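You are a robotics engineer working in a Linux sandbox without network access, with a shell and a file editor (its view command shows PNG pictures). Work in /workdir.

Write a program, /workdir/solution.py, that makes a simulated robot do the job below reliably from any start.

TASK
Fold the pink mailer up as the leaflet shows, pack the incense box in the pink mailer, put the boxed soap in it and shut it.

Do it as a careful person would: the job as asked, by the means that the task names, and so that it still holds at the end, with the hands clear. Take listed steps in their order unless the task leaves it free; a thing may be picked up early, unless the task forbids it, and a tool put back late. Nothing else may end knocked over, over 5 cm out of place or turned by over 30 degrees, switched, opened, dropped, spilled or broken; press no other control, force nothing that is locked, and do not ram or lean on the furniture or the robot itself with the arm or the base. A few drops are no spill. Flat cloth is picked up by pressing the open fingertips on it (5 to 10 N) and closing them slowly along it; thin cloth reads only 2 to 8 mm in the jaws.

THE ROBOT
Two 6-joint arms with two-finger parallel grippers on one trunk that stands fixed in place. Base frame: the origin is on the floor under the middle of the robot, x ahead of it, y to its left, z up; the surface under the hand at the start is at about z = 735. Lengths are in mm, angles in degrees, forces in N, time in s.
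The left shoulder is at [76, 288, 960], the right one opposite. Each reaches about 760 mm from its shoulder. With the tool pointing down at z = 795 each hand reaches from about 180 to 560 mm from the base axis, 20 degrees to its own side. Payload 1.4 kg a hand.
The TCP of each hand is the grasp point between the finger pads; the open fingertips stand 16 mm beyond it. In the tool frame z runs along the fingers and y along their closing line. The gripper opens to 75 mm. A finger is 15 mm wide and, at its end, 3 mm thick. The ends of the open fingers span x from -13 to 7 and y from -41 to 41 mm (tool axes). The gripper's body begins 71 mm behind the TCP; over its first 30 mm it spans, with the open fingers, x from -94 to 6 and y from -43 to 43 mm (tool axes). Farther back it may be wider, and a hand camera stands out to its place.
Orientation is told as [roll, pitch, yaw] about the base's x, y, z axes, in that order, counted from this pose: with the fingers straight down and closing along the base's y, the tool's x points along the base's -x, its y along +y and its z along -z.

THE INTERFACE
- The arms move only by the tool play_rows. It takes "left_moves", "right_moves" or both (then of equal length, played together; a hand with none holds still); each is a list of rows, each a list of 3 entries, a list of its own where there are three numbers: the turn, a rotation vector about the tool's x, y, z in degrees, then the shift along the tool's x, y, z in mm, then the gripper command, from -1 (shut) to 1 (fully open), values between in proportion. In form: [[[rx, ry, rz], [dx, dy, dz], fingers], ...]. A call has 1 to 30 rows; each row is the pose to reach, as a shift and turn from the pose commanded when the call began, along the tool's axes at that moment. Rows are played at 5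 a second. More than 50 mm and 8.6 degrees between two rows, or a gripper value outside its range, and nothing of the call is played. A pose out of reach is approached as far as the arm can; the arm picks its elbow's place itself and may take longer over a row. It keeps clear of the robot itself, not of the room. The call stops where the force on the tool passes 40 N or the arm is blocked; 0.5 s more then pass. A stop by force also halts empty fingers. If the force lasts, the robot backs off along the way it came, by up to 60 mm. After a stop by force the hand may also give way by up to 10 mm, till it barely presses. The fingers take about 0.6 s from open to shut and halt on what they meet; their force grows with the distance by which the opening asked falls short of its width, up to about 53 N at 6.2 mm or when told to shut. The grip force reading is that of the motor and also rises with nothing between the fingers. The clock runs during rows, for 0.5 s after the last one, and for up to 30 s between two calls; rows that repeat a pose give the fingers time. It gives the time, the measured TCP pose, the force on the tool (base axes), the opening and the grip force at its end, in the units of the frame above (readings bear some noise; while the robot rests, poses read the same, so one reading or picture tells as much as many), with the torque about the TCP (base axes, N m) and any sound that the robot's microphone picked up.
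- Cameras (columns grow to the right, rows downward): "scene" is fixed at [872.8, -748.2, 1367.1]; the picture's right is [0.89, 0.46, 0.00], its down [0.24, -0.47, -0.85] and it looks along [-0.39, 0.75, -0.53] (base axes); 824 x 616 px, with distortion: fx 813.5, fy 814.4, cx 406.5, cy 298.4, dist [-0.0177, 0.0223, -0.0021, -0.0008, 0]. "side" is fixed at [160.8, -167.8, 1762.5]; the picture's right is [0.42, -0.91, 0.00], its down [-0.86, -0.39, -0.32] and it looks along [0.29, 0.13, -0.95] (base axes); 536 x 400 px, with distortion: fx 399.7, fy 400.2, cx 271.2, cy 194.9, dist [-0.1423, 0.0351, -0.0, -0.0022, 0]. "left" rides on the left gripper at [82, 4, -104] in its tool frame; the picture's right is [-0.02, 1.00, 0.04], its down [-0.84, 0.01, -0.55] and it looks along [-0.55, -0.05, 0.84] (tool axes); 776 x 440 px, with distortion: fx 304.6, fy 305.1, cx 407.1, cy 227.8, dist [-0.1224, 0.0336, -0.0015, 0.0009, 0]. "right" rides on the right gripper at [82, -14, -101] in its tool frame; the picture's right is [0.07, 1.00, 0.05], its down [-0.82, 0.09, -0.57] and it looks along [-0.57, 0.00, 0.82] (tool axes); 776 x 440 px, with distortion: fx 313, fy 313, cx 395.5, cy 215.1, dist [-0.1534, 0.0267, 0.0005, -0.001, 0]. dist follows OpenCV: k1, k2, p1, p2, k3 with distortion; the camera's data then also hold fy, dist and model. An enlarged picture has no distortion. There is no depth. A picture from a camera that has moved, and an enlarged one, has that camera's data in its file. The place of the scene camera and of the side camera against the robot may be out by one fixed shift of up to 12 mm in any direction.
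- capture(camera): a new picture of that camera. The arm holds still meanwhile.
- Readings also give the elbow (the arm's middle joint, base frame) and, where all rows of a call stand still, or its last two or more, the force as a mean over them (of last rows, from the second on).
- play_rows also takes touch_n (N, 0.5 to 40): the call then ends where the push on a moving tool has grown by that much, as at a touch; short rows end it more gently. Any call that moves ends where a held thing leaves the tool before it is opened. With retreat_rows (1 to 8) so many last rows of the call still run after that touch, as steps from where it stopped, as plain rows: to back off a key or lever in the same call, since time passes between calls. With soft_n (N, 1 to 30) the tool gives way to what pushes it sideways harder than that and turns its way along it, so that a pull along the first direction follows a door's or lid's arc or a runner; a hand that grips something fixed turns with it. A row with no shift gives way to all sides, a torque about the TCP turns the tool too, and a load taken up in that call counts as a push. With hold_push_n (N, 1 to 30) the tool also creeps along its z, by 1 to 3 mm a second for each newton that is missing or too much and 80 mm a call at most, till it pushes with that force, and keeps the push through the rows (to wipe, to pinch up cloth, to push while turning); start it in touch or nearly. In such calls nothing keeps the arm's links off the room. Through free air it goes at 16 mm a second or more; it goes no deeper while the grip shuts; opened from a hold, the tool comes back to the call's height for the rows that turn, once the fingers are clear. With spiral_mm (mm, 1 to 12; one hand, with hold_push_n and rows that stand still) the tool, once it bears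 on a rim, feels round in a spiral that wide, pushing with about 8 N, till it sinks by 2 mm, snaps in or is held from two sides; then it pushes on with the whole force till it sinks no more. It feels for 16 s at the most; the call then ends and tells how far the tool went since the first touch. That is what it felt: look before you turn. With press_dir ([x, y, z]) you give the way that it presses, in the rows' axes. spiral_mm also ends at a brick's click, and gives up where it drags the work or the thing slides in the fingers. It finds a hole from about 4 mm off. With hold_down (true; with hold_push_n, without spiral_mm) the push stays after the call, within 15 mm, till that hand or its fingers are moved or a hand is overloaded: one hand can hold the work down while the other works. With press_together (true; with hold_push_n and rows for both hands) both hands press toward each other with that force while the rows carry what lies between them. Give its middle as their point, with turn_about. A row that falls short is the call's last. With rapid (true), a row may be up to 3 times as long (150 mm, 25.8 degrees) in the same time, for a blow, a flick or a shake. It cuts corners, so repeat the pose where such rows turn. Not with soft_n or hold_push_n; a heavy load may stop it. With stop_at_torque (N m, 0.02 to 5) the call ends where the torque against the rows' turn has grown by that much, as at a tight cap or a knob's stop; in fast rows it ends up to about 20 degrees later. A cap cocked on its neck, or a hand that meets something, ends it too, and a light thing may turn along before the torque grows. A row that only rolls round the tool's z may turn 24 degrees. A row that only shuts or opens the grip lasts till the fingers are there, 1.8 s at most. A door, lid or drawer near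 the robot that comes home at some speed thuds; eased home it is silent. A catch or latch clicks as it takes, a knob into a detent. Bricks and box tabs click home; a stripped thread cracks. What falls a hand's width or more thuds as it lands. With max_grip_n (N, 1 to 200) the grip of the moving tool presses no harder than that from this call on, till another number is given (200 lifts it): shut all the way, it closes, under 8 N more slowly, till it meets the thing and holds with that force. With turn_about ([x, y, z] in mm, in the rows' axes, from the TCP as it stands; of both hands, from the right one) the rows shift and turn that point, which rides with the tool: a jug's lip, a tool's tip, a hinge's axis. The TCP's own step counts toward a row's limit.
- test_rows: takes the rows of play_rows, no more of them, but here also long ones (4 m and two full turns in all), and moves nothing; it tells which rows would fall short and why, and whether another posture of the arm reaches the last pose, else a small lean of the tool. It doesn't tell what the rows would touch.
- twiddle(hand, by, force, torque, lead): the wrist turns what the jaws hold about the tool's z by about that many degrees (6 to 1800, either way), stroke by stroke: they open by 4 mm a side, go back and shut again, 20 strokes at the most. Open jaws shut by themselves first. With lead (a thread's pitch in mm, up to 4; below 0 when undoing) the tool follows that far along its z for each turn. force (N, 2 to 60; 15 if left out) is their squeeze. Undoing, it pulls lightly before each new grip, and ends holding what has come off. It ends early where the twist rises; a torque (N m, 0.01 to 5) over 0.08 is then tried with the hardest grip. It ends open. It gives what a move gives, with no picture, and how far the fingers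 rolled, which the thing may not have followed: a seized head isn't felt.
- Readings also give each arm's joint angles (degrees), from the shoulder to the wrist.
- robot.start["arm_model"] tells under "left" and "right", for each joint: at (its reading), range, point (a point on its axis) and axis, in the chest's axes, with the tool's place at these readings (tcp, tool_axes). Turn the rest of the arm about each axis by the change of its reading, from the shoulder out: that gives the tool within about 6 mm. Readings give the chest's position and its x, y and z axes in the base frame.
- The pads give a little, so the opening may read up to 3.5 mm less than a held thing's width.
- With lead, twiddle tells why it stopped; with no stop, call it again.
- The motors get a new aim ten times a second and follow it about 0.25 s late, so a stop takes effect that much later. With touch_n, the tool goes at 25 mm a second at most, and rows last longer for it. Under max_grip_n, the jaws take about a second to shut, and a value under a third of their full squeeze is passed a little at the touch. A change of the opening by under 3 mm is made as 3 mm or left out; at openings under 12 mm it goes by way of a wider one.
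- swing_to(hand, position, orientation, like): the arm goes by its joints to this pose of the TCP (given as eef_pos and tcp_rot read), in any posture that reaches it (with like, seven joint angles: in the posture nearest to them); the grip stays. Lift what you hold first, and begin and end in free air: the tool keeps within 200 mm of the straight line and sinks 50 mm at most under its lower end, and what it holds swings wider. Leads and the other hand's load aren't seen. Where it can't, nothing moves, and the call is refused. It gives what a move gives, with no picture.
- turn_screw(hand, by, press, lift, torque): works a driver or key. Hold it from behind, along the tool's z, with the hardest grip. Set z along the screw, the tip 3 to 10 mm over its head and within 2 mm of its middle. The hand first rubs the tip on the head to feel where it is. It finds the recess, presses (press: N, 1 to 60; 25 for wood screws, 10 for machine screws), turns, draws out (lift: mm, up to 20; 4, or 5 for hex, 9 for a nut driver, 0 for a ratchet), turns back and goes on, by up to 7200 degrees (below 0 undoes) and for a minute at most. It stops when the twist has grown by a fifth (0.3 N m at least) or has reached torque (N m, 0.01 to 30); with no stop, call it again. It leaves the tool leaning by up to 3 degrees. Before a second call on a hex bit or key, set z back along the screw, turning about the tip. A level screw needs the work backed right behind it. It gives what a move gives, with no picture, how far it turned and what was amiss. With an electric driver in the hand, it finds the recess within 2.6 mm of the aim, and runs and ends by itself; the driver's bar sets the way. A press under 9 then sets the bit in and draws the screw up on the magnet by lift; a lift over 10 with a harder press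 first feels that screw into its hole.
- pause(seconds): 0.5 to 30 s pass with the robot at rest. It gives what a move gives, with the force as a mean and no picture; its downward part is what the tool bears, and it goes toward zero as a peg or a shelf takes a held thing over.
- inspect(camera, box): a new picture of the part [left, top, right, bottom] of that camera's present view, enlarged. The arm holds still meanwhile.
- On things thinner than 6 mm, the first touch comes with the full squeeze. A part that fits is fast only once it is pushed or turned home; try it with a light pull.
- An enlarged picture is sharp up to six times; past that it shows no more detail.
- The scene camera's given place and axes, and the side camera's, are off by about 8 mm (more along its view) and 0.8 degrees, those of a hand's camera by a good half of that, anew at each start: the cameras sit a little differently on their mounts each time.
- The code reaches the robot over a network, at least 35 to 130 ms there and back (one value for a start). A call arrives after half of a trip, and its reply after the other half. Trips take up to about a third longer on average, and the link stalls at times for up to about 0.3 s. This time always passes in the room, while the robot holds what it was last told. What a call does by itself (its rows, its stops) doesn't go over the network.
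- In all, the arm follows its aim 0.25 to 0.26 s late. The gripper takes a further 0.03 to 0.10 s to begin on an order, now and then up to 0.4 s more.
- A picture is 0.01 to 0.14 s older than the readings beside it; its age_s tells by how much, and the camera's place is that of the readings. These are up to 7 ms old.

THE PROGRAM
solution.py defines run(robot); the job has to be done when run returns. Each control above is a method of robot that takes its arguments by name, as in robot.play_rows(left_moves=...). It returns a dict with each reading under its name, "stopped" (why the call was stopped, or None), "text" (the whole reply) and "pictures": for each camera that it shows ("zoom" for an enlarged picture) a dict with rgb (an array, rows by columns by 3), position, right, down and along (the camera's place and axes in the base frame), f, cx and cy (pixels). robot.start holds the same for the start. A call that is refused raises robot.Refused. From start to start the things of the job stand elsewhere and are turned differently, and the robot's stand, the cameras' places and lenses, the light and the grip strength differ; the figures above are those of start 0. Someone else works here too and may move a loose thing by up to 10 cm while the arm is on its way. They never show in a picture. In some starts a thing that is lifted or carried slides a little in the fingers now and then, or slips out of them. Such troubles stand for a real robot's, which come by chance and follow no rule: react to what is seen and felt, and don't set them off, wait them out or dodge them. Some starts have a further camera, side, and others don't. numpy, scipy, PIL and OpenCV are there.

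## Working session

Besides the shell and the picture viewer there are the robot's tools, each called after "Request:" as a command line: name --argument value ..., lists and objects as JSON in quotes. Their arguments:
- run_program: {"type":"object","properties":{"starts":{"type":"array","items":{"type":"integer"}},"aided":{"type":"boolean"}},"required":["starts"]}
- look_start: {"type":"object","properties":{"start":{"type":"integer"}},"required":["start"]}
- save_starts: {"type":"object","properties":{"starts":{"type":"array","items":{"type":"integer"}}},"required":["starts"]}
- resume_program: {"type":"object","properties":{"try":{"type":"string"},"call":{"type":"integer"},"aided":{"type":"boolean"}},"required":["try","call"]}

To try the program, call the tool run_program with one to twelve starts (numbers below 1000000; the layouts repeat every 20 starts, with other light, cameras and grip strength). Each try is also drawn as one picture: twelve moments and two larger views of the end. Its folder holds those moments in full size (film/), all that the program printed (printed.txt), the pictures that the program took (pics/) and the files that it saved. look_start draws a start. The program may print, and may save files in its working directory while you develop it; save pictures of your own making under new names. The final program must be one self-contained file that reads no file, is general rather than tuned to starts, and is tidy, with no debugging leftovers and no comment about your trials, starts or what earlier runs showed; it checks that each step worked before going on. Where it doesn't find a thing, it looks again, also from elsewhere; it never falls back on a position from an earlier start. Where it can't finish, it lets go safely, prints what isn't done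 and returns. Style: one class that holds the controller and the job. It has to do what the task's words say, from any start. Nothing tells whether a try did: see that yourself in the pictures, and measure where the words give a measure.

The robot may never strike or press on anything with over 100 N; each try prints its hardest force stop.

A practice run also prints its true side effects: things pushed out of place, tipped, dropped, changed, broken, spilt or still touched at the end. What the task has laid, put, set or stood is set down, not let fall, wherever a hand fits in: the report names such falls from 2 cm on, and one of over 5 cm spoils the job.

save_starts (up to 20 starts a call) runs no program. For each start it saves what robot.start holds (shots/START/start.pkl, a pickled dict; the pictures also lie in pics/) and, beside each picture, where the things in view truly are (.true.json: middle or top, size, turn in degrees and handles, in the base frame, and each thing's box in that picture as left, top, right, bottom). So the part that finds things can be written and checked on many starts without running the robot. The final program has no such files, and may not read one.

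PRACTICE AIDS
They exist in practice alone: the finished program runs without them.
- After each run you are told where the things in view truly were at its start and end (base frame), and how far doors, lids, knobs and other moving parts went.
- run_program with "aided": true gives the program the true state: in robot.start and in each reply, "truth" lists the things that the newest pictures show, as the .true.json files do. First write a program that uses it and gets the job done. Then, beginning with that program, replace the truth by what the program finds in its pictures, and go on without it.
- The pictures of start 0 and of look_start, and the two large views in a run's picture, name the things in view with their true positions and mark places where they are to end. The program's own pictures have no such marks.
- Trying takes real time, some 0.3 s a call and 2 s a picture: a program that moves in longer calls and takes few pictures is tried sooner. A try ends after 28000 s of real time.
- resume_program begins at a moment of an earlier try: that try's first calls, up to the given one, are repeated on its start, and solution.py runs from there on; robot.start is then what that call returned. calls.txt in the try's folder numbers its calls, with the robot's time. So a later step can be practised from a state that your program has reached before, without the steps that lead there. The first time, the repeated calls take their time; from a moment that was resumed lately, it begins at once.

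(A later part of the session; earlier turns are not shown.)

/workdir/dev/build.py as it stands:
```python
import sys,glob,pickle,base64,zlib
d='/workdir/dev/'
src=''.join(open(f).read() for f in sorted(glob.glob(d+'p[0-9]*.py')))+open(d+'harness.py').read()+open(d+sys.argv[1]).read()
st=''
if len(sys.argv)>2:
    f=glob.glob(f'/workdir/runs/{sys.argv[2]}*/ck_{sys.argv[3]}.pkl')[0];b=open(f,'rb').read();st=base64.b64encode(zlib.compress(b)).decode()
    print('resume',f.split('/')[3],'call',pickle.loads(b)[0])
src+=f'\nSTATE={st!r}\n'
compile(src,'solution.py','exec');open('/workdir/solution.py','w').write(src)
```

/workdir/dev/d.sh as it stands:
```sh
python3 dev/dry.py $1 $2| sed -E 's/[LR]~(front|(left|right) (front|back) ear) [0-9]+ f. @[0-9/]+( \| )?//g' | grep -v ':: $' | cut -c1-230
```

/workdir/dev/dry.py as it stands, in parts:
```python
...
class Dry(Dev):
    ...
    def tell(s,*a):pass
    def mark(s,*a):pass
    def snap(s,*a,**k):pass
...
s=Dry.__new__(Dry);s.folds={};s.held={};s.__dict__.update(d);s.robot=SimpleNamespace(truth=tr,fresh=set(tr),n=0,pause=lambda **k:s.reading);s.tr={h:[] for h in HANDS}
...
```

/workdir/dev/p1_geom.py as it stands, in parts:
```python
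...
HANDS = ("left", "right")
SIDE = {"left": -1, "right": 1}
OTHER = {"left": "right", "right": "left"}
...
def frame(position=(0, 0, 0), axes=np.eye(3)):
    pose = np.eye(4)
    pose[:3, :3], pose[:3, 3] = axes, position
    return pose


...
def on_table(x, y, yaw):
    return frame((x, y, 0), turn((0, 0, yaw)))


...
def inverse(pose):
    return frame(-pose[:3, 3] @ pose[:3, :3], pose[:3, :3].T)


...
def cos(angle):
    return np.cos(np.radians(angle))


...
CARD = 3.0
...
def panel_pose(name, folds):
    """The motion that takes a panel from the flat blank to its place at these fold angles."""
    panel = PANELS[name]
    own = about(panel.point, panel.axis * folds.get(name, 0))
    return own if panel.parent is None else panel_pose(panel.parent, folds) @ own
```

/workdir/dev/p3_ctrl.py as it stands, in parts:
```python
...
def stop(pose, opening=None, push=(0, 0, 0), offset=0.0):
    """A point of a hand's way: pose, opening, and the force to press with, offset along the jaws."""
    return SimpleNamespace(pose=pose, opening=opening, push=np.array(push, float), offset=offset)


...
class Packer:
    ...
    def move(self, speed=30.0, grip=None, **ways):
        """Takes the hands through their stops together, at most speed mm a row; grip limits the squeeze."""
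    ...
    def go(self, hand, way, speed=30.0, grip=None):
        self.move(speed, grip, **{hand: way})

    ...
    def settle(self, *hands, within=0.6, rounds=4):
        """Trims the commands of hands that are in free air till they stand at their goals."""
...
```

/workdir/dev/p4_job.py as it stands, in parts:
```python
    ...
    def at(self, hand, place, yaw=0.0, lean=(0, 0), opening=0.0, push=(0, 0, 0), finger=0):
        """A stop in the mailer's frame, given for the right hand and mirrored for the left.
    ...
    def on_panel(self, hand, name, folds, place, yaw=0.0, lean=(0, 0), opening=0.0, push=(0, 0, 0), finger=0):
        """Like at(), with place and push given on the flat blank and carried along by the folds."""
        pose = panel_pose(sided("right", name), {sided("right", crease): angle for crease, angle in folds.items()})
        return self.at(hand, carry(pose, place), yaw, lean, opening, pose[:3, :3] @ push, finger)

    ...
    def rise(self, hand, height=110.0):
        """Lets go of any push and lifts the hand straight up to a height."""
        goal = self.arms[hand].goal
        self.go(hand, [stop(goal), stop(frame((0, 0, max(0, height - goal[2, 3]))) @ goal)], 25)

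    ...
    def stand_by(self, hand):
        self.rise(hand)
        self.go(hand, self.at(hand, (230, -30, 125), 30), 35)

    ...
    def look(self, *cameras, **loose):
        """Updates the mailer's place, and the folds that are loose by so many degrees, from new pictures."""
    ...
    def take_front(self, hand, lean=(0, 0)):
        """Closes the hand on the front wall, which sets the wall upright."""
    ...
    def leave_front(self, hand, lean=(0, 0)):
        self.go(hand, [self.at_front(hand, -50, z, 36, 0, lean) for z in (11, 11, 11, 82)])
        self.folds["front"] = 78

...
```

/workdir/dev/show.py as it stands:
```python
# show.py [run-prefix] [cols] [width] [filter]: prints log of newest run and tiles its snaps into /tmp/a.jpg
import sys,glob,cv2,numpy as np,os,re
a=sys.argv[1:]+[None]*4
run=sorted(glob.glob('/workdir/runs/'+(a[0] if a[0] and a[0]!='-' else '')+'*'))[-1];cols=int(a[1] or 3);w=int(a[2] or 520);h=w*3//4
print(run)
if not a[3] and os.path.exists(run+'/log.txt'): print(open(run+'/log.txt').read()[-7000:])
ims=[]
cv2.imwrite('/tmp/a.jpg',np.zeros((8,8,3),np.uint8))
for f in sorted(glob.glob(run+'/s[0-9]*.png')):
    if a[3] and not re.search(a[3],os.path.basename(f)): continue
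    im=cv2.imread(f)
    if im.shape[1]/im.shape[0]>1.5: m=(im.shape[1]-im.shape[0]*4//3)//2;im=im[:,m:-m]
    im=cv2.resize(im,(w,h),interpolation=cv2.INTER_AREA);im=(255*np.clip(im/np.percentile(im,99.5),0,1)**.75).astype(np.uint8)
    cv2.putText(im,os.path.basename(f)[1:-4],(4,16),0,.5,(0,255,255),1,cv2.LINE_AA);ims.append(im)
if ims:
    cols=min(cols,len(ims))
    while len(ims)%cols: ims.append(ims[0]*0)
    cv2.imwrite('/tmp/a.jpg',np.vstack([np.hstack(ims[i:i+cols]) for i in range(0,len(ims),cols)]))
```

View /tmp/a.jpg

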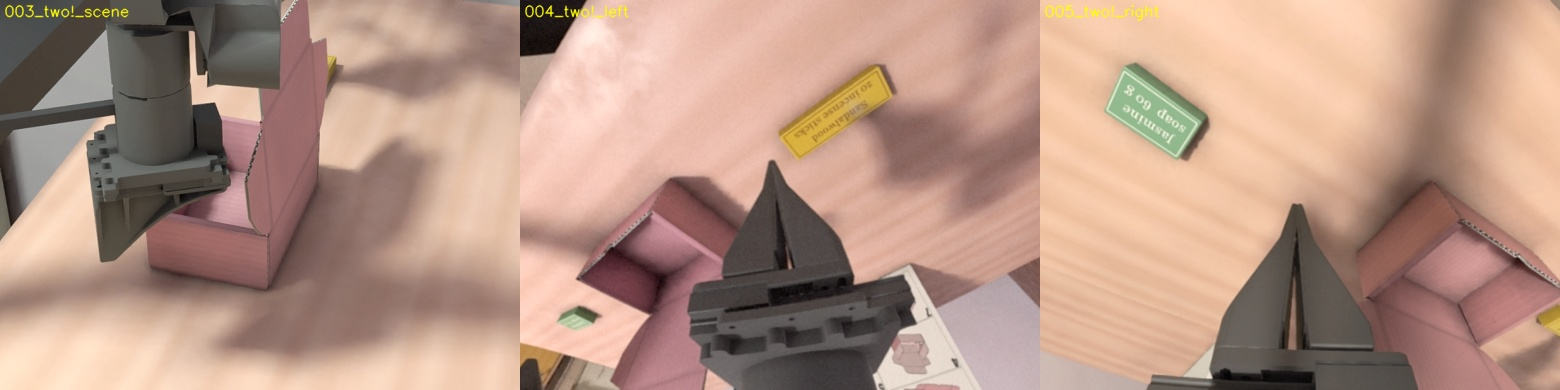

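```bash
cd /workdir; cat >> dev/p4_job.py <<'EOF'

    # ------------------------------------------------------------ shutting

    def fold_wing(self, hand, begin=0):
        def tip(angle, push=0.0, gap=3.0):
            folds = dict(back=self.folds["back"], lid=self.folds["lid"] + 2 * push * cos(angle), wing=angle)
            return self.on_panel(hand, "wing", folds, (124, 176, -gap), -90, (38, np.interp(angle, (30, 100), (0, -17))),
                                 0, (0, 0, push))

        def beside(point, out, up):
            return stop(frame(self.mailer[:3, :3] @ (SIDE[hand] * out, 0, up)) @ point.pose, 0)

        self.go(hand, [beside(tip(begin, gap=22), 70, 20), beside(tip(begin, gap=22), 35, 5), tip(begin, gap=18)])
        self.settle(hand, within=2)
        for a in (0, 30, 60, 90, 115, 135, 148):
            if a >= begin:
                self.go(hand, tip(a, 2.2), 7)
                self.snap("a%d" % a) if a in (60, 115) else self.tell("a%d" % a)
        self.robot.pause(seconds=4)
        self.snap("over")
        self.go(hand, [tip(a) for a in (115, 90, 65)], 12)
        self.folds[f"{hand} wing"] = 85
        self.go(hand, beside(tip(65), 75, 20))
        self.tell("wing")

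    def fold_tuck(self):
        def grip(angle, opening, out=0.0, push=0.0):
            point = self.on_panel("right", "tuck", dict(back=90), (48 + out, 262 + 0.8 * out, CARD / 2), 90, (50, 0), opening,
                                  (0, 0, -push))
            folds = dict(self.folds, tuck=angle)
            point.pose = (self.mailer @ panel_pose("tuck", folds) @ inverse(self.mailer @ panel_pose("tuck", dict(back=90)))
                          @ point.pose)
            return point

        self.go("right", [grip(0, 40, 90), grip(0, 40, 45)], 30, 200)
        self.settle("right", within=1.5)
        self.go("right", [grip(0, 40)] + [grip(0, 0)] * 5, 10, 40)
        self.snap("pinched")
        for a in (25, 50, 78):
            self.go("right", grip(a, 0, push=1.2), 5)
            self.tell("t%d" % a)
        self.robot.pause(seconds=4)
        self.snap("tucked")
        self.go("right", [grip(45, 0)] + [grip(45, 30)] * 3 + [grip(45, 30, 70)], 8)
        self.folds["tuck"] = 45

    def on_tuck(self, lid, tuck, push=0.0, gap=2.6):
        lean = np.interp(lid + tuck, (90, 170), (0, -25))
        return self.on_panel("right", "tuck", dict(back=self.folds["back"], lid=lid, tuck=tuck), (30, 267, -gap), 90, (30, lean), 0,
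                             (0, 0, push))
EOF
cat > dev/e.py <<'EOF'
def experiment(s):
    s.mailer=on_table(414,3,-91); s.folds.update(front=89,back=89,lid=5)
    for h in HANDS: s.settle(h,within=2)
    s.go('left',s.at('left',(150,-70,120),0,(20,0),55)); s.look('left',lid=5)
    for h in ('right','left'):
        o=OTHER[h]
        s.take_front(o,(36,0)); s.fold_wing(h); s.stand_by(h); s.leave_front(o,(36,0)); s.folds['front']=89; s.stand_by(o); s.snap('wing'); s.mark(h)
    s.go('left',[s.at('left',(90,-35,z),0,(30,-15),0,(0,0,-f)) for z,f in((110,0),(75,0),(65,15))],8)
    s.fold_tuck(); s.mark('tuck')
EOF
python3 dev/build.py e.py 052 locked; sh dev/d.sh
```

```text
resume 052_start14 call 452
fold_wing:971<experiment:1088 :: R~right wing 4 f- @0/1
fold_wing:971<experiment:1088 :: R~right wing 4 f- @0/1
leave_front:807<experiment:1088 :: L~left top 8 f+ @2/4 | 
fold_wing:971<experiment:1088 :: L~left wing 4 f+ @0/1 | 
fold_wing:971<experiment:1088 :: L~left wing 4 f+ @0/1 | 
experiment:1089 :: L~left top 1 f+ @2/3
fold_tuck:989<experiment:1090 :: L~left top 1 f+ @0/2
fold_tuck:991<experiment:1090 :: L~left top 1 f+ @0/6 | R~tuck 4 f+ @5/6
fold_tuck:994<experiment:1090 :: L~left top 1 f+ @0/1 | R~tuck 1 f+ @0/1
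fold_tuck:994<experiment:1090 :: L~left top 1 f+ @0/1 | R~tuck 9 f- @0/1
fold_tuck:994<experiment:1090 :: L~left top 1 f+ @0/1
fold_tuck:998<experiment:1090 :: L~left top 1 f+ @0/5 | R~tuck 10 f- @3/5
dry: rows 346 calls 52
```

```bash
cd /workdir; cat >> dev/e.py <<'EOF'
    s.tell('t'); T=s.robot.truth; t0=T['pink mailer tuck flap']['now'] if not hasattr(s,'dry') else 45; l0=T['pink mailer lid']['now']
    p=s.on_tuck(l0,t0,gap=25)
    s.go('right',[stop(frame(s.mailer[:3,0]*90+[0,0,15])@p.pose,0),p],25,200); s.settle('right',within=1.5)
    for l,t,f in [(l0,t0,2),(12,65,3),(20,80,3),(35,95,3),(50,105,3)]:
        s.go('right',s.on_tuck(l,t,f),6); s.tell('l%d t%d'%(l,t))
    s.snap('half',('scene','left','right')); s.mark('half')
    for l,t,f in [(57,106,3),(64,106,3),(70,106,3)]:
        s.go('right',s.on_tuck(l,t,f),5); s.snap('l%d t%d'%(l,t))
    s.mark('in')
EOF
python3 dev/build.py e.py 052 locked; sh dev/d.sh | tail -11
```

```text
resume 052_start14 call 452
fold_tuck:998<experiment:1090 :: L~left top 1 f+ @0/5 | R~tuck 10 f- @3/5
experiment:1093 :: L~left top 1 f+ @0/2
experiment:1095 :: L~left top 1 f+ @0/1
experiment:1095 :: L~left top 1 f+ @0/1
experiment:1095 :: L~left top 1 f+ @0/1
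experiment:1095 :: L~left top 1 f+ @0/1
experiment:1095 :: L~left top 1 f+ @0/1
experiment:1098 :: L~left top 1 f+ @0/1
experiment:1098 :: L~left top 1 f+ @0/1
experiment:1098 :: L~left top 1 f+ @0/1 | R~tuck 9 f- @0/1
dry: rows 393 calls 61
```

Request:
resume_program --try "052_start14" --call 452 --aided true

```text
start 14: the program ran to its end; ended at 841 s after 99 calls; force stops 0; side effects: mailer flap is still touched; mailer left roll is still touched; picture: runs/053_start14/film.png
truly, at the start (base frame, mm): pink mailer middle [419.0, -46.0, 745.0], turned -113.0 degrees; incense box middle [421.0, 310.0, 753.0], turned -90.0 degrees; pink mailer inside top [422.0, -47.0, 747.0], turned -113.0 degrees; boxed soap middle [439.0, -341.0, 754.0], turned -99.0 degrees; pink mailer left front ear middle [383.0, 96.0, 745.0], turned to -0.0 degrees (shut 90.0, open 0.0); pink mailer front wall middle [336.0, -10.0, 745.0], turned to 0.0 degrees (shut 90.0, open 0.0); pink mailer left outer wall middle [468.0, 69.0, 745.0], turned to -0.0 degrees (shut 90.0, open 0.0); pink mailer left wall top middle [482.0, 101.0, 745.0], turned to 0.0 degrees (shut 90.0, open 0.0); pink mailer left inner wall middle [496.0, 133.0, 745.0], turned to 0.0 degrees (shut 90.0, open 0.0); pink mailer right front ear middle [291.0, -117.0, 745.0], turned to -0.0 degrees (shut 90.0, open 0.0); pink mailer left back ear middle [547.0, 26.0, 745.0], turned to 0.0 degrees (shut 90.0, open 0.0); pink mailer back wall middle [502.0, -82.0, 745.0], turned to -0.0 degrees (shut 90.0, open 0.0); pink mailer right outer wall middle [369.0, -160.0, 745.0], turned to -0.0 degrees (shut 90.0, open 0.0); pressing board middle [466.0, 69.0, 638.0], turned -89.0 degrees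; pink mailer right wall top middle [355.0, -192.0, 745.0], turned to 0.0 degrees (shut 90.0, open 0.0); pink mailer right back ear middle [454.0, -188.0, 745.0], turned to 0.0 degrees (shut 90.0, open 0.0)
truly, at the end (base frame, mm): pink mailer middle [450.0, 16.0, 745.0], turned -81.0 degrees; incense box middle [431.0, 297.0, 753.0], turned -92.0 degrees; pink mailer inside top [454.0, 16.0, 747.0], turned -81.0 degrees; boxed soap middle [439.0, -341.0, 754.0], turned -99.0 degrees; pink mailer tuck flap middle [384.0, 5.0, 823.0], turned to 72.1 degrees (shut 90.0, open 0.0); pink mailer left lid wing middle [433.0, 96.0, 805.0], turned to 88.9 degrees (shut 90.0, open 0.0); pink mailer left wall top middle [436.0, 104.0, 808.0], turned to 83.5 degrees (shut 90.0, open 0.0); pink mailer left outer wall middle [436.0, 108.0, 777.0], turned to 90.1 degrees (shut 90.0, open 0.0); pink mailer left inner wall middle [437.0, 101.0, 778.0], turned to 95.8 degrees (shut 90.0, open 0.0); pink mailer front wall middle [392.0, 6.0, 776.0], turned to 90.1 degrees (shut 90.0, open 0.0); pink mailer lid middle [454.0, 16.0, 827.0], turned to 69.8 degrees (shut 90.0, open 0.0); pink mailer right lid wing middle [459.0, -67.0, 805.0], turned to 88.6 degrees (shut 90.0, open 0.0); pink mailer right front ear middle [432.0, -79.0, 775.0], turned to 89.5 degrees (shut 90.0, open 0.0); pink mailer right wall top middle [465.0, -73.0, 808.0], turned to 85.2 degrees (shut 90.0, open 0.0); pink mailer right inner wall middle [464.0, -70.0, 778.0], turned to 94.1 degrees (shut 90.0, open 0.0); pink mailer right outer wall middle [465.0, -77.0, 777.0], turned to 89.6 degrees (shut 90.0, open 0.0)
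truly, parts that move: pink mailer left front ear turns from 90 (shut) to 0 (open) degrees: -0 at the start, -0 to 91.3 on the way, 89.6 at the end; pink mailer front wall turns from 90 (shut) to 0 (open) degrees: 0 at the start, 0 to 90.7 on the way, 90.1 at the end; pink mailer left outer wall turns from 90 (shut) to 0 (open) degrees: -0 at the start, -0 to 90.4 on the way, 90.1 at the end; pink mailer left wall top turns from 90 (shut) to 0 (open) degrees: 0 at the start, 0 to 98.8 on the way, 83.5 at the end; pink mailer left inner wall turns from 90 (shut) to 0 (open) degrees: 0 at the start, 0 to 104.3 on the way, 95.8 at the end; pink mailer right front ear turns from 90 (shut) to 0 (open) degrees: -0 at the start, -0 to 89.9 on the way, 89.5 at the end; pink mailer left back ear turns from 90 (shut) to 0 (open) degrees: 0 at the start, 0 to 90 on the way, 89.6 at the end; pink mailer back wall turns from 90 (shut) to 0 (open) degrees: -0 at the start, -0 to 91.2 on the way, 91.2 at the end
```

```bash
cd /workdir; python3 dev/show.py - 4 400
```

```text
/workdir/runs/053_start14
look 218 {'x': 418.3, 'y': 1.7, 'yaw': -90.8, 'lid': 5.1}
pinched [431, 6, 745] y-90 t0 F:90 B:89 lid:6 Lfe:90? Lbe:90 Lo:90 Lt:83 Li:96 Rfe:90? Rbe:90? Ro:90 Rt:85 Ri:94 Rw:-1 | L -30.4,-57.8,8.3 e -0.4,-0.8,-0.7 F -0,-1,0 w2.5 g20 | R 227.6,-34.4,124.1 e -0.9,-0.5,-0.9 F -0,-0,-0 w0.0 g0
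a0 [431, 6, 745] y-91 t0 B:90 lid:9 Rw:6 | R 123.6,50.5,115.2 e -0.4,-6.0,-3.3 F 1,2,-0 w0.0 g0
a30 [429, 5, 745] y-92 t0 Rw:15 | L -30.5,-59.0,8.3 e -0.5,-2.0,-0.7 F -2,-1,4 w2.5 g20 | R 122.2,38.4,114.4 e 1.5,2.6,-1.2 F 2,4,-0 w0.0 g0
a60 [429, 5, 745] y-91 t0 Rw:46 | R 110.1,25.9,113.6 e 3.1,5.4,-0.9 F 2,3,0 w0.0 g0
a90 [431, 8, 745] y-90 t0 Rw:90 | R 86.1,15.5,114.5 e -0.7,0.9,-0.9 F 3,1,0 w0.0 g0
a115 [432, 10, 745] y-89 t0 lid:5 Rw:115 | L -31.6,-58.2,8.4 e -1.6,-1.2,-0.6 F -1,0,3 w2.5 g19 | R 67.2,18.8,117.0 e -1.5,0.5,0.1 F 2,-2,-0 w0.0 g0
a135 B:89 lid:3 Rw:134 | R 55.5,29.3,119.8 e -0.5,2.8,1.9 F 1,-3,0 w0.0 g0
a148 [433, 10, 745] y-89 t0 Rw:146 | R 49.4,37.9,120.7 e 0.1,4.1,2.4 F 2,-1,1 w0.0 g0
over
wing [432, 10, 745] y-90 t0 lid:5 Rw:85 | R 179.0,19.3,135.4 e 0.0,-1.1,-0.4 F -0,1,-1 w0.0 g0
wing [432, 9, 745] y-90 t0 | L -231.0,-31.7,123.8 e -1.0,-1.7,-1.2 F 0,2,-0 w0.0 g22 | R 228.6,-30.9,124.0 e -1.4,-0.9,-1.0 F 0,1,-0 w0.0 g0
== mark right call 488 t 744.4
pinched [434, 9, 746] y-91 t0 | R 29.1,-55.5,9.5 e -0.9,1.5,0.5 F -1,1,-1 w2.5 g21
a0 [433, 9, 745] y-90 t0 B:90 lid:10 Lw:7 | L -125.2,50.4,115.4 e -1.2,-6.2,-3.2 F -1,5,-0 w0.0 g22
a30 [431, 10, 746] y-89 t0 Lw:15 | L -123.6,40.1,115.1 e -2.9,4.3,-0.5 F -2,4,-0 w0.0 g22 | R 29.3,-57.0,9.3 e -0.7,-0.0,0.3 F 2,-1,4 w2.5 g21
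a60 [431, 10, 745] y-89 t0 Lw:50 | L -110.2,27.3,114.5 e -3.1,6.8,0.0 F -3,4,-0 w0.0 g22
a90 [434, 7, 745] y-91 t0 lid:8 Lw:94 | L -86.7,15.3,114.7 e 0.1,0.7,-0.7 F -2,1,-1 w0.0 g22
a115 [434, 6, 745] y-92 t0 lid:5 Lw:118 | L -68.8,19.7,118.9 e -0.0,1.4,2.0 F -2,0,-0 w0.0 g22
a135 lid:4 Lw:137 | L -56.2,30.3,120.7 e -0.2,3.9,2.8 F -2,-2,-0 w0.0 g22
a148 B:89 Lw:149 | L -50.2,38.9,121.5 e -0.9,5.1,3.2 F -2,-1,-1 w0.0 g23
over
wing [434, 7, 745] y-91 t0 lid:5? Lw:86 | L -182.0,20.1,136.2 e -3.0,-0.3,0.5 F -0,-2,-0 w0.0 g22
wing | L -229.6,-29.7,125.1 e 0.4,0.3,0.1 F 0,1,0 w0.0 g22 | R 229.0,-29.8,125.2 e -1.0,0.2,0.2 F 0,-4,-0 w0.0 g41
== mark left call 519 t 790.8
pinched lid:7 tuck:-2 | L -93.8,-39.5,64.2 e -3.8,-4.5,-0.8 F -1,0,18 w0.0 g22 | R 49.3,49.8,199.9 e 1.3,-0.2,-4.2 F 1,1,-0 w2.1 g37
t25 lid:11 tuck:16 | R 49.9,34.0,197.1 e 1.9,-5.6,-3.9 F -0,1,1 w2.3 g37
t50 lid:9 tuck:44 | R 49.9,30.3,190.7 e 1.9,-1.1,-3.1 F 2,-1,2 w2.3 g37
t78 [435, 7, 745] y-90 t0 tuck:74 | R 49.7,27.8,180.6 e 1.7,0.9,-1.8 F 2,-1,3 w2.3 g37
tucked
== mark tuck call 532 t 822.1
t lid:7 tuck:41 | R 117.8,-8.8,233.5 e -0.2,0.7,1.4 F 0,1,0 w30.2 g0
l7 t41 B:90 lid:12 | R 32.4,17.9,197.7 e 2.4,-10.2,-4.4 F -2,3,1 w0.0 g46
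l12 t65 lid:18 tuck:54 | R 32.9,0.3,184.5 e 2.9,-9.5,-4.0 F -1,2,4 w0.0 g46
l20 t80 lid:23 tuck:64 | R 33.2,-11.0,173.3 e 3.2,-3.2,0.9 F -0,0,4 w0.0 g46
l35 t95 lid:34 tuck:80 Lw:88 Rw:87 | R 33.9,-28.7,149.1 e 3.9,1.4,5.3 F 0,-2,6 w0.0 g46
l50 t105 [443, 11, 745] y-86 t0 lid:51 tuck:83 Rw:88 | R 33.3,-37.1,119.7 e 3.3,6.4,5.2 F -0,-0,2 w0.0 g46
half
== mark half call 545 t 836.7
l57 t106 [445, 12, 745] y-85 t0 lid:57 tuck:81 | R 32.8,-41.0,107.3 e 2.8,7.3,6.1 F 1,-2,2 w0.0 g46
l64 t106 [449, 15, 745] y-82 t0 lid:64 tuck:74 | L -92.7,-38.5,64.5 e -2.7,-3.5,-0.5 F -0,0,15 w0.0 g22 | R 32.0,-42.9,93.1 e 2.0,9.0,5.3 F 1,-1,4 w0.0 g46
l70 t106 [450, 16, 745] y-81 t0 lid:70 tuck:72 | R 31.7,-43.2,82.3 e 1.7,10.6,6.4 F 1,-2,2 w0.0 g46
== mark in call 551 t 840.6
real time 279 calls 551
```

View /tmp/a.jpg

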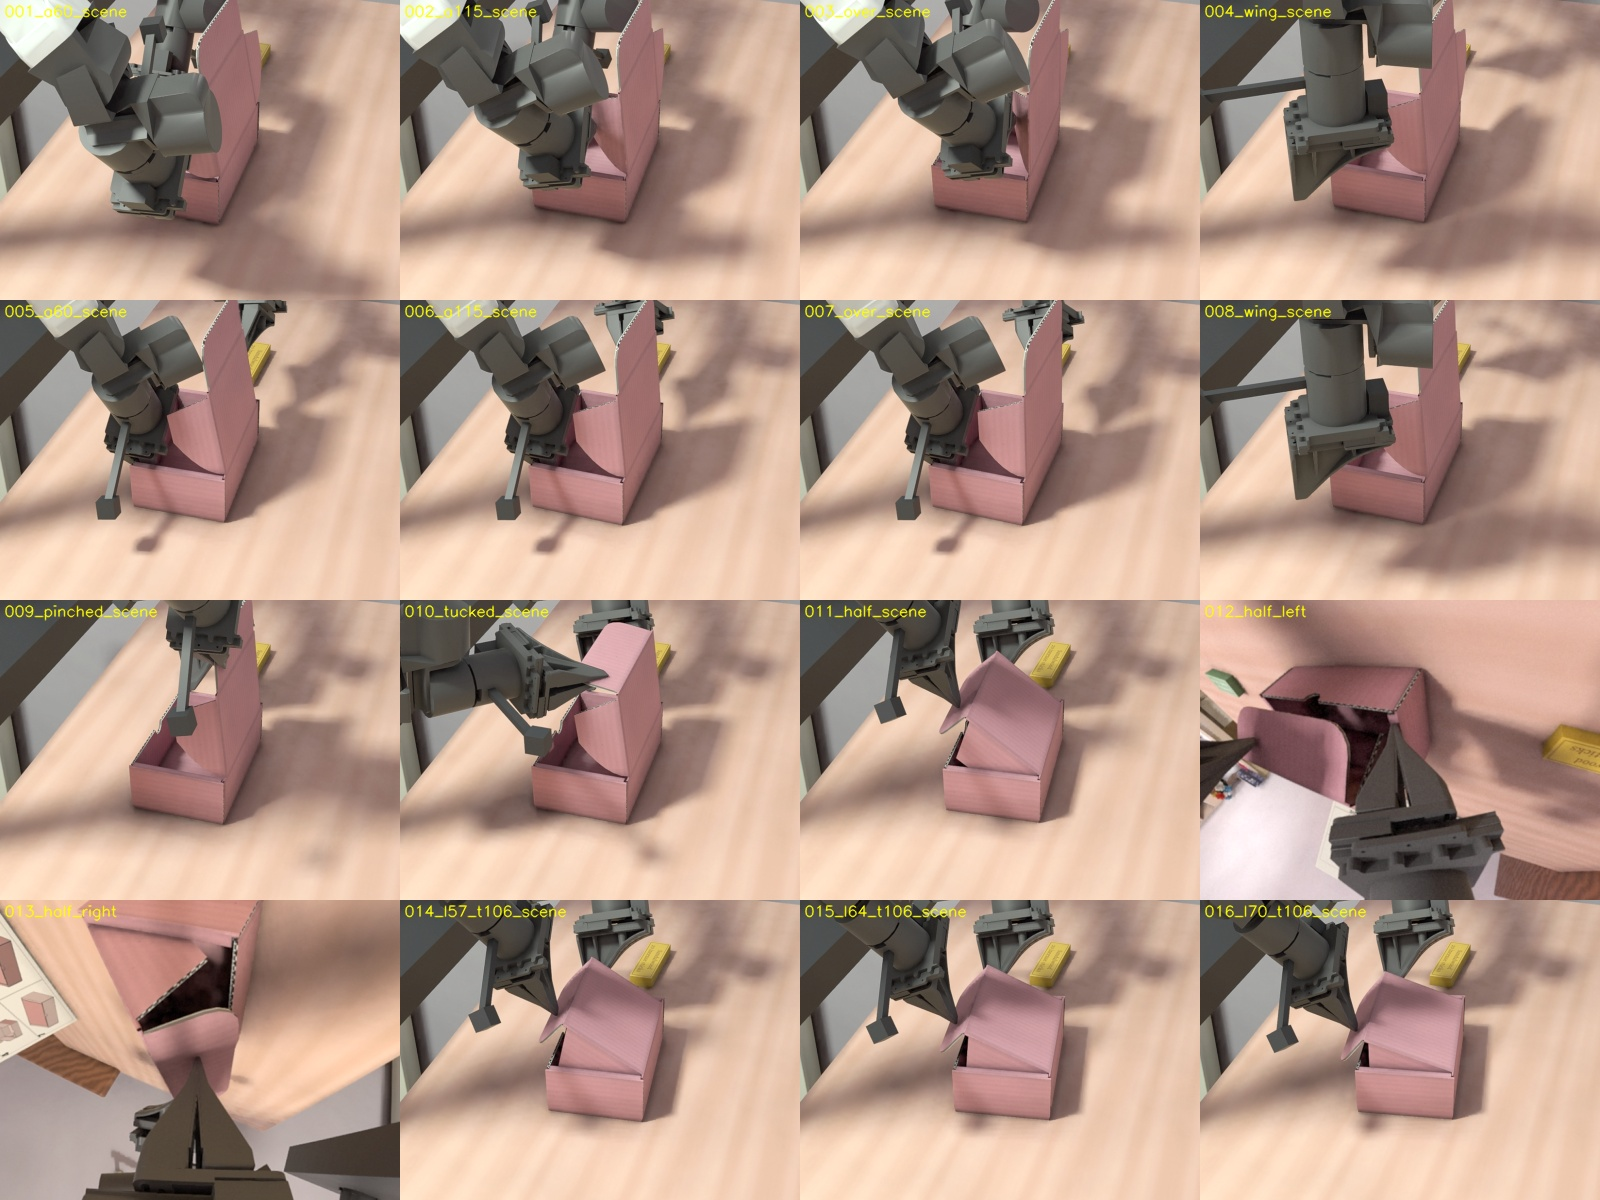

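```bash
cd /workdir
python3 - <<'EOF'
s=open('/workdir/dev/p4_job.py').read()
s=s[:s.index("    def on_tuck(")]+'''    def on_tuck(self, lid, tuck, push=0.0, drag=0.0, gap=2.6):
        lean = np.interp(lid + tuck, (90, 170), (0, -30))
        return self.on_panel("right", "tuck", dict(back=90, lid=lid, tuck=tuck), (12, 276, -gap), 90, (35, lean), 0,
                             (0, drag, push))

    def on_lid(self, lid, push=0.0, gap=2.0):
        return self.on_panel("left", "lid", dict(back=90, lid=lid), (5, 187, -gap), -60, (30, 12), 0, (0, 0, push))
'''
open('/workdir/dev/p4_job.py','w').write(s)
EOF
cat > dev/e.py <<'EOF'
def experiment(s):
    s.stand_by('left'); s.go('left',s.at('left',(150,-70,120),0,(20,0),55),35,200); s.look('left',lid=5)
    s.go('left',s.at('left',(170,20,150),-60,(30,12)))
    p=s.on_tuck(7,41,gap=25)
    s.go('right',[stop(frame(s.mailer[:3,0]*90+[0,0,15])@p.pose,0),p],25,200); s.settle('right',within=1.5)
    for w in [(7,41,.5),(12,60,2,-.8),(30,68,2.4,-.3),(50,72,2.6,-.3)]:
        s.go('right',s.on_tuck(*w),6); s.tell('l%d t%d'%w[:2])
    s.go('left',s.on_lid(50,gap=18),20); s.settle('left',within=1.5); s.go('left',s.on_lid(50,2),4); s.snap('both'); s.mark('both')
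    for w in [(50,90,3.5),(50,100,3.8),(50,108,3.8)]:
        s.go('right',s.on_tuck(*w),4); s.tell('l%d t%d'%w[:2])
    s.snap('half',('scene','left','right')); s.mark('half')
    for l in (56,62):
        s.move(3,right=s.on_tuck(l,108,3.8),left=s.on_lid(l,2.5)); s.snap('l%d'%l,('right',))
    s.mark('in')
    s.move(3,right=s.on_tuck(62,100,0,0,6),left=s.on_lid(68,3.5)); s.snap('free',('scene','right'))
    s.go('right',s.at('right',(90,-100,120),90,(35,-20)))
    for l,f in ((78,4),(86,5),(90,8),(90,15)):
        s.go('left',s.on_lid(l,f),3); s.tell('l%d'%l)
    s.robot.pause(seconds=4); s.snap('pressed',('scene','right'))
    s.rise('left'); s.tell('up'); s.robot.pause(seconds=5); s.snap('end!',('scene','left','right'))
EOF
python3 dev/build.py e.py 053 tuck; sh dev/d.sh | tail -21
```

```text
resume 053_start14 call 532
rise:716<stand_by:727 :: L~left top 1 f+ @0/2
experiment:1092 :: R~tuck 0 f+ @0/1
experiment:1092 :: R~tuck 2 f+ @0/1 | arms 16 cam/body @0/1
experiment:1094 :: arms 18 cam/body @0/1 | L~lid 4 f+ @0/1
experiment:1094 :: L~lid 4 f+ @0/1
experiment:1094 :: L~lid 4 f+ @0/1
experiment:1097 :: R~tuck 1 f+ @0/1
experiment:1097 :: R~tuck 1 f+ @0/1
experiment:1099 :: R~tuck 1 f+ @0/1
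experiment:1100 :: L~lid 2 f+ @0/1 | R~tuck 1 f- @0/1 | L~tuck 1 body @0/1 | L~left wing 0 f+ @0/1
experiment:1102 :: L~lid 0 f+ @0/1
rise:716<experiment:1104 :: L~lid 0 body @0/2 | L~tuck 1 body @1/2
dry: rows 116 calls 23
```

```bash
cd /workdir; sed -i 's/(170,20,150)/(200,30,140)/' dev/e.py; python3 dev/build.py e.py 053 tuck; sh dev/d.sh | grep arms
```

```text
resume 053_start14 call 532
experiment:1092 :: R~tuck 2 f+ @0/1 | arms 16 cam/body @0/1
experiment:1094 :: arms 18 cam/body @0/1 | L~lid 4 f+ @0/1
```

Request:
resume_program --try "053_start14" --call 532 --aided true

```text
start 14: the program ran to its end; ended at 871 s after 40 calls; force stops 0; side effects: mailer lid is still touched; picture: runs/054_start14/film.png
truly, at the start (base frame, mm): pink mailer middle [419.0, -46.0, 745.0], turned -113.0 degrees; incense box middle [421.0, 310.0, 753.0], turned -90.0 degrees; pink mailer inside top [422.0, -47.0, 747.0], turned -113.0 degrees; boxed soap middle [439.0, -341.0, 754.0], turned -99.0 degrees; pink mailer left front ear middle [383.0, 96.0, 745.0], turned to -0.0 degrees (shut 90.0, open 0.0); pink mailer front wall middle [336.0, -10.0, 745.0], turned to 0.0 degrees (shut 90.0, open 0.0); pink mailer left outer wall middle [468.0, 69.0, 745.0], turned to -0.0 degrees (shut 90.0, open 0.0); pink mailer left wall top middle [482.0, 101.0, 745.0], turned to 0.0 degrees (shut 90.0, open 0.0); pink mailer left inner wall middle [496.0, 133.0, 745.0], turned to 0.0 degrees (shut 90.0, open 0.0); pink mailer right front ear middle [291.0, -117.0, 745.0], turned to -0.0 degrees (shut 90.0, open 0.0); pink mailer left back ear middle [547.0, 26.0, 745.0], turned to 0.0 degrees (shut 90.0, open 0.0); pink mailer back wall middle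 [502.0, -82.0, 745.0], turned to -0.0 degrees (shut 90.0, open 0.0); pink mailer right outer wall middle [369.0, -160.0, 745.0], turned to -0.0 degrees (shut 90.0, open 0.0); pressing board middle [466.0, 69.0, 638.0], turned -89.0 degrees; pink mailer right wall top middle [355.0, -192.0, 745.0], turned to 0.0 degrees (shut 90.0, open 0.0); pink mailer right back ear middle [454.0, -188.0, 745.0], turned to 0.0 degrees (shut 90.0, open 0.0)
truly, at the end (base frame, mm): pink mailer middle [454.0, -12.0, 745.0], turned -99.0 degrees; incense box middle [431.0, 297.0, 753.0], turned -92.0 degrees; pink mailer inside top [458.0, -12.0, 747.0], turned -99.0 degrees; boxed soap middle [439.0, -341.0, 754.0], turned -99.0 degrees; pink mailer lid middle [461.0, -13.0, 836.0], turned to 60.2 degrees (shut 90.0, open 0.0); pink mailer tuck flap middle [384.0, 0.0, 861.0], turned to 32.2 degrees (shut 90.0, open 0.0); pink mailer left lid wing middle [463.0, 71.0, 815.0], turned to 88.4 degrees (shut 90.0, open 0.0); pink mailer left wall top middle [468.0, 77.0, 809.0], turned to 83.4 degrees (shut 90.0, open 0.0); pink mailer front wall middle [396.0, -2.0, 776.0], turned to 90.7 degrees (shut 90.0, open 0.0); pink mailer left inner wall middle [468.0, 74.0, 778.0], turned to 95.9 degrees (shut 90.0, open 0.0); pink mailer left outer wall middle [469.0, 81.0, 777.0], turned to 89.6 degrees (shut 90.0, open 0.0); pink mailer right lid wing middle [436.0, -93.0, 815.0], turned to 88.4 degrees (shut 90.0, open 0.0); pink mailer back wall middle [511.0, -21.0, 777.0], turned to 91.2 degrees (shut 90.0, open 0.0); pink mailer right wall top middle [439.0, -101.0, 808.0], turned to 85.2 degrees (shut 90.0, open 0.0); pink mailer right inner wall middle [440.0, -97.0, 778.0],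 turned to 94.1 degrees (shut 90.0, open 0.0); pink mailer right outer wall middle [438.0, -104.0, 777.0], turned to 89.6 degrees (shut 90.0, open 0.0)
truly, parts that move: pink mailer left front ear turns from 90 (shut) to 0 (open) degrees: -0 at the start, -0 to -0 on the way, -0 at the end; pink mailer front wall turns from 90 (shut) to 0 (open) degrees: 0 at the start, 0 to 90.9 on the way, 90.7 at the end; pink mailer left outer wall turns from 90 (shut) to 0 (open) degrees: -0 at the start, -0 to 90.4 on the way, 89.6 at the end; pink mailer left wall top turns from 90 (shut) to 0 (open) degrees: 0 at the start, 0 to 83.4 on the way, 83.4 at the end; pink mailer left inner wall turns from 90 (shut) to 0 (open) degrees: 0 at the start, 0 to 96 on the way, 95.9 at the end; pink mailer right front ear turns from 90 (shut) to 0 (open) degrees: -0 at the start, -0 to 89.5 on the way, 89.5 at the end; pink mailer left back ear turns from 90 (shut) to 0 (open) degrees: 0 at the start, 0 to 90 on the way, 89.5 at the end; pink mailer back wall turns from 90 (shut) to 0 (open) degrees: -0 at the start, -0 to 91.2 on the way, 91.2 at the end
```

```bash
cd /workdir; python3 dev/show.py - 4 400
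```

```text
/workdir/runs/054_start14
look 247 {'x': 425.7, 'y': 1.6, 'yaw': -91.0, 'lid': 4.6}
l7 t41 [436, 6, 745] y-90 t0 F:90? B:90 lid:9 tuck:41 Lfe:90? Lbe:90 Lo:90 Lt:83 Li:96 Lw:86 Rfe:90? Rbe:90? Ro:90 Rt:85 Ri:94 Rw:84 | L -202.4,30.8,140.8 e -2.4,0.8,0.8 F -0,0,-0 w0.0 g43 | R 13.4,16.5,205.7 e 1.4,-2.1,-2.1 F 0,-0,0 w0.0 g46
l12 t60 [406, 1, 745] y-104 t0 lid:10 | R 15.7,-1.3,186.8 e 3.7,-0.4,-6.0 F -1,4,1 w0.0 g46
l30 t68 B:91 lid:26 | R 9.6,-30.9,172.1 e -2.4,6.8,9.6 F -0,1,5 w0.0 g46
l50 t72 [418, -3, 745] y-103 t0 lid:57 Lw:88 Rw:88 | R 5.2,-57.7,129.0 e -6.8,6.6,8.0 F -1,1,2 w0.0 g46
both [420, -3, 745] y-103 t0 | L -6.2,4.9,101.1 e -1.2,-6.5,-7.8 F 2,4,-1 w0.0 g43 | R 6.6,-56.8,128.4 e -5.4,7.6,7.4 F -1,-0,2 w0.0 g46
== mark both call 546 t 845.2
l50 t90 [439, -10, 745] y-102 t0 lid:63 | R 12.1,-44.4,117.7 e 0.1,12.8,6.8 F -0,0,2 w0.0 g46
l50 t100 [445, -11, 745] y-102 t0 | R 12.5,-38.7,115.7 e 0.5,13.4,9.3 F 0,1,1 w0.0 g46
l50 t108 [453, -11, 745] y-101 t0 lid:66 | R 13.1,-32.0,112.9 e 1.1,15.4,9.4 F -0,1,1 w0.0 g46
half
== mark half call 552 t 848.7
l56 [454, -11, 745] y-100 t0 lid:70 | L -7.5,0.7,95.7 e -2.5,-6.4,-8.1 F -1,-2,0 w0.0 g43 | R 12.6,-33.4,105.0 e 0.6,17.5,12.9 F -0,-0,1 w0.0 g46
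l62 [458, -10, 745] y-100 t0 lid:75 | L -7.6,-0.9,90.3 e -2.6,-4.2,-7.9 F -0,2,0 w0.0 g43 | R 10.4,-33.8,96.3 e -1.6,19.4,15.8 F 0,0,1 w0.0 g46
== mark in call 556 t 851.8
free [457, -10, 745] y-100 t0 lid:79 | L -8.1,-3.3,84.1 e -3.1,-3.3,-8.0 F -1,2,1 w0.0 g43 | R 11.2,-60.4,84.0 e -0.8,1.2,0.5 F 1,-0,-0 w0.0 g46
l78 [456, -10, 745] y-100 t0 lid:87 tuck:40 | L -8.5,-5.4,72.5 e -3.5,-1.5,-8.9 F -0,2,2 w0.0 g43 | R 90.8,-100.6,121.2 e 0.8,-0.6,1.2 F -0,0,1 w0.0 g46
l86 tuck:37 | L -8.5,-5.3,70.5 e -3.5,0.3,-2.0 F -2,-0,7 w0.0 g42
l90 tuck:33 | L -9.4,-5.5,68.8 e -4.4,0.5,0.8 F -2,-1,12 w0.0 g42
l90 tuck:29 | L -9.5,-5.8,66.9 e -4.5,0.2,-1.1 F -2,1,18 w0.0 g42
pressed
up [454, -12, 745] y-99 t0 lid:60 tuck:32 | L -3.5,-1.6,112.4 e 1.5,4.4,2.4 F 1,2,0 w0.0 g43
end! F:91 B:91 lid:60 tuck:32 Lfe:90? Lbe:90? Lo:90 Lt:83 Li:96 Lw:88 Rfe:90? Rbe:90? Ro:90 Rt:85 Ri:94 Rw:88
real time 80 calls 572
```

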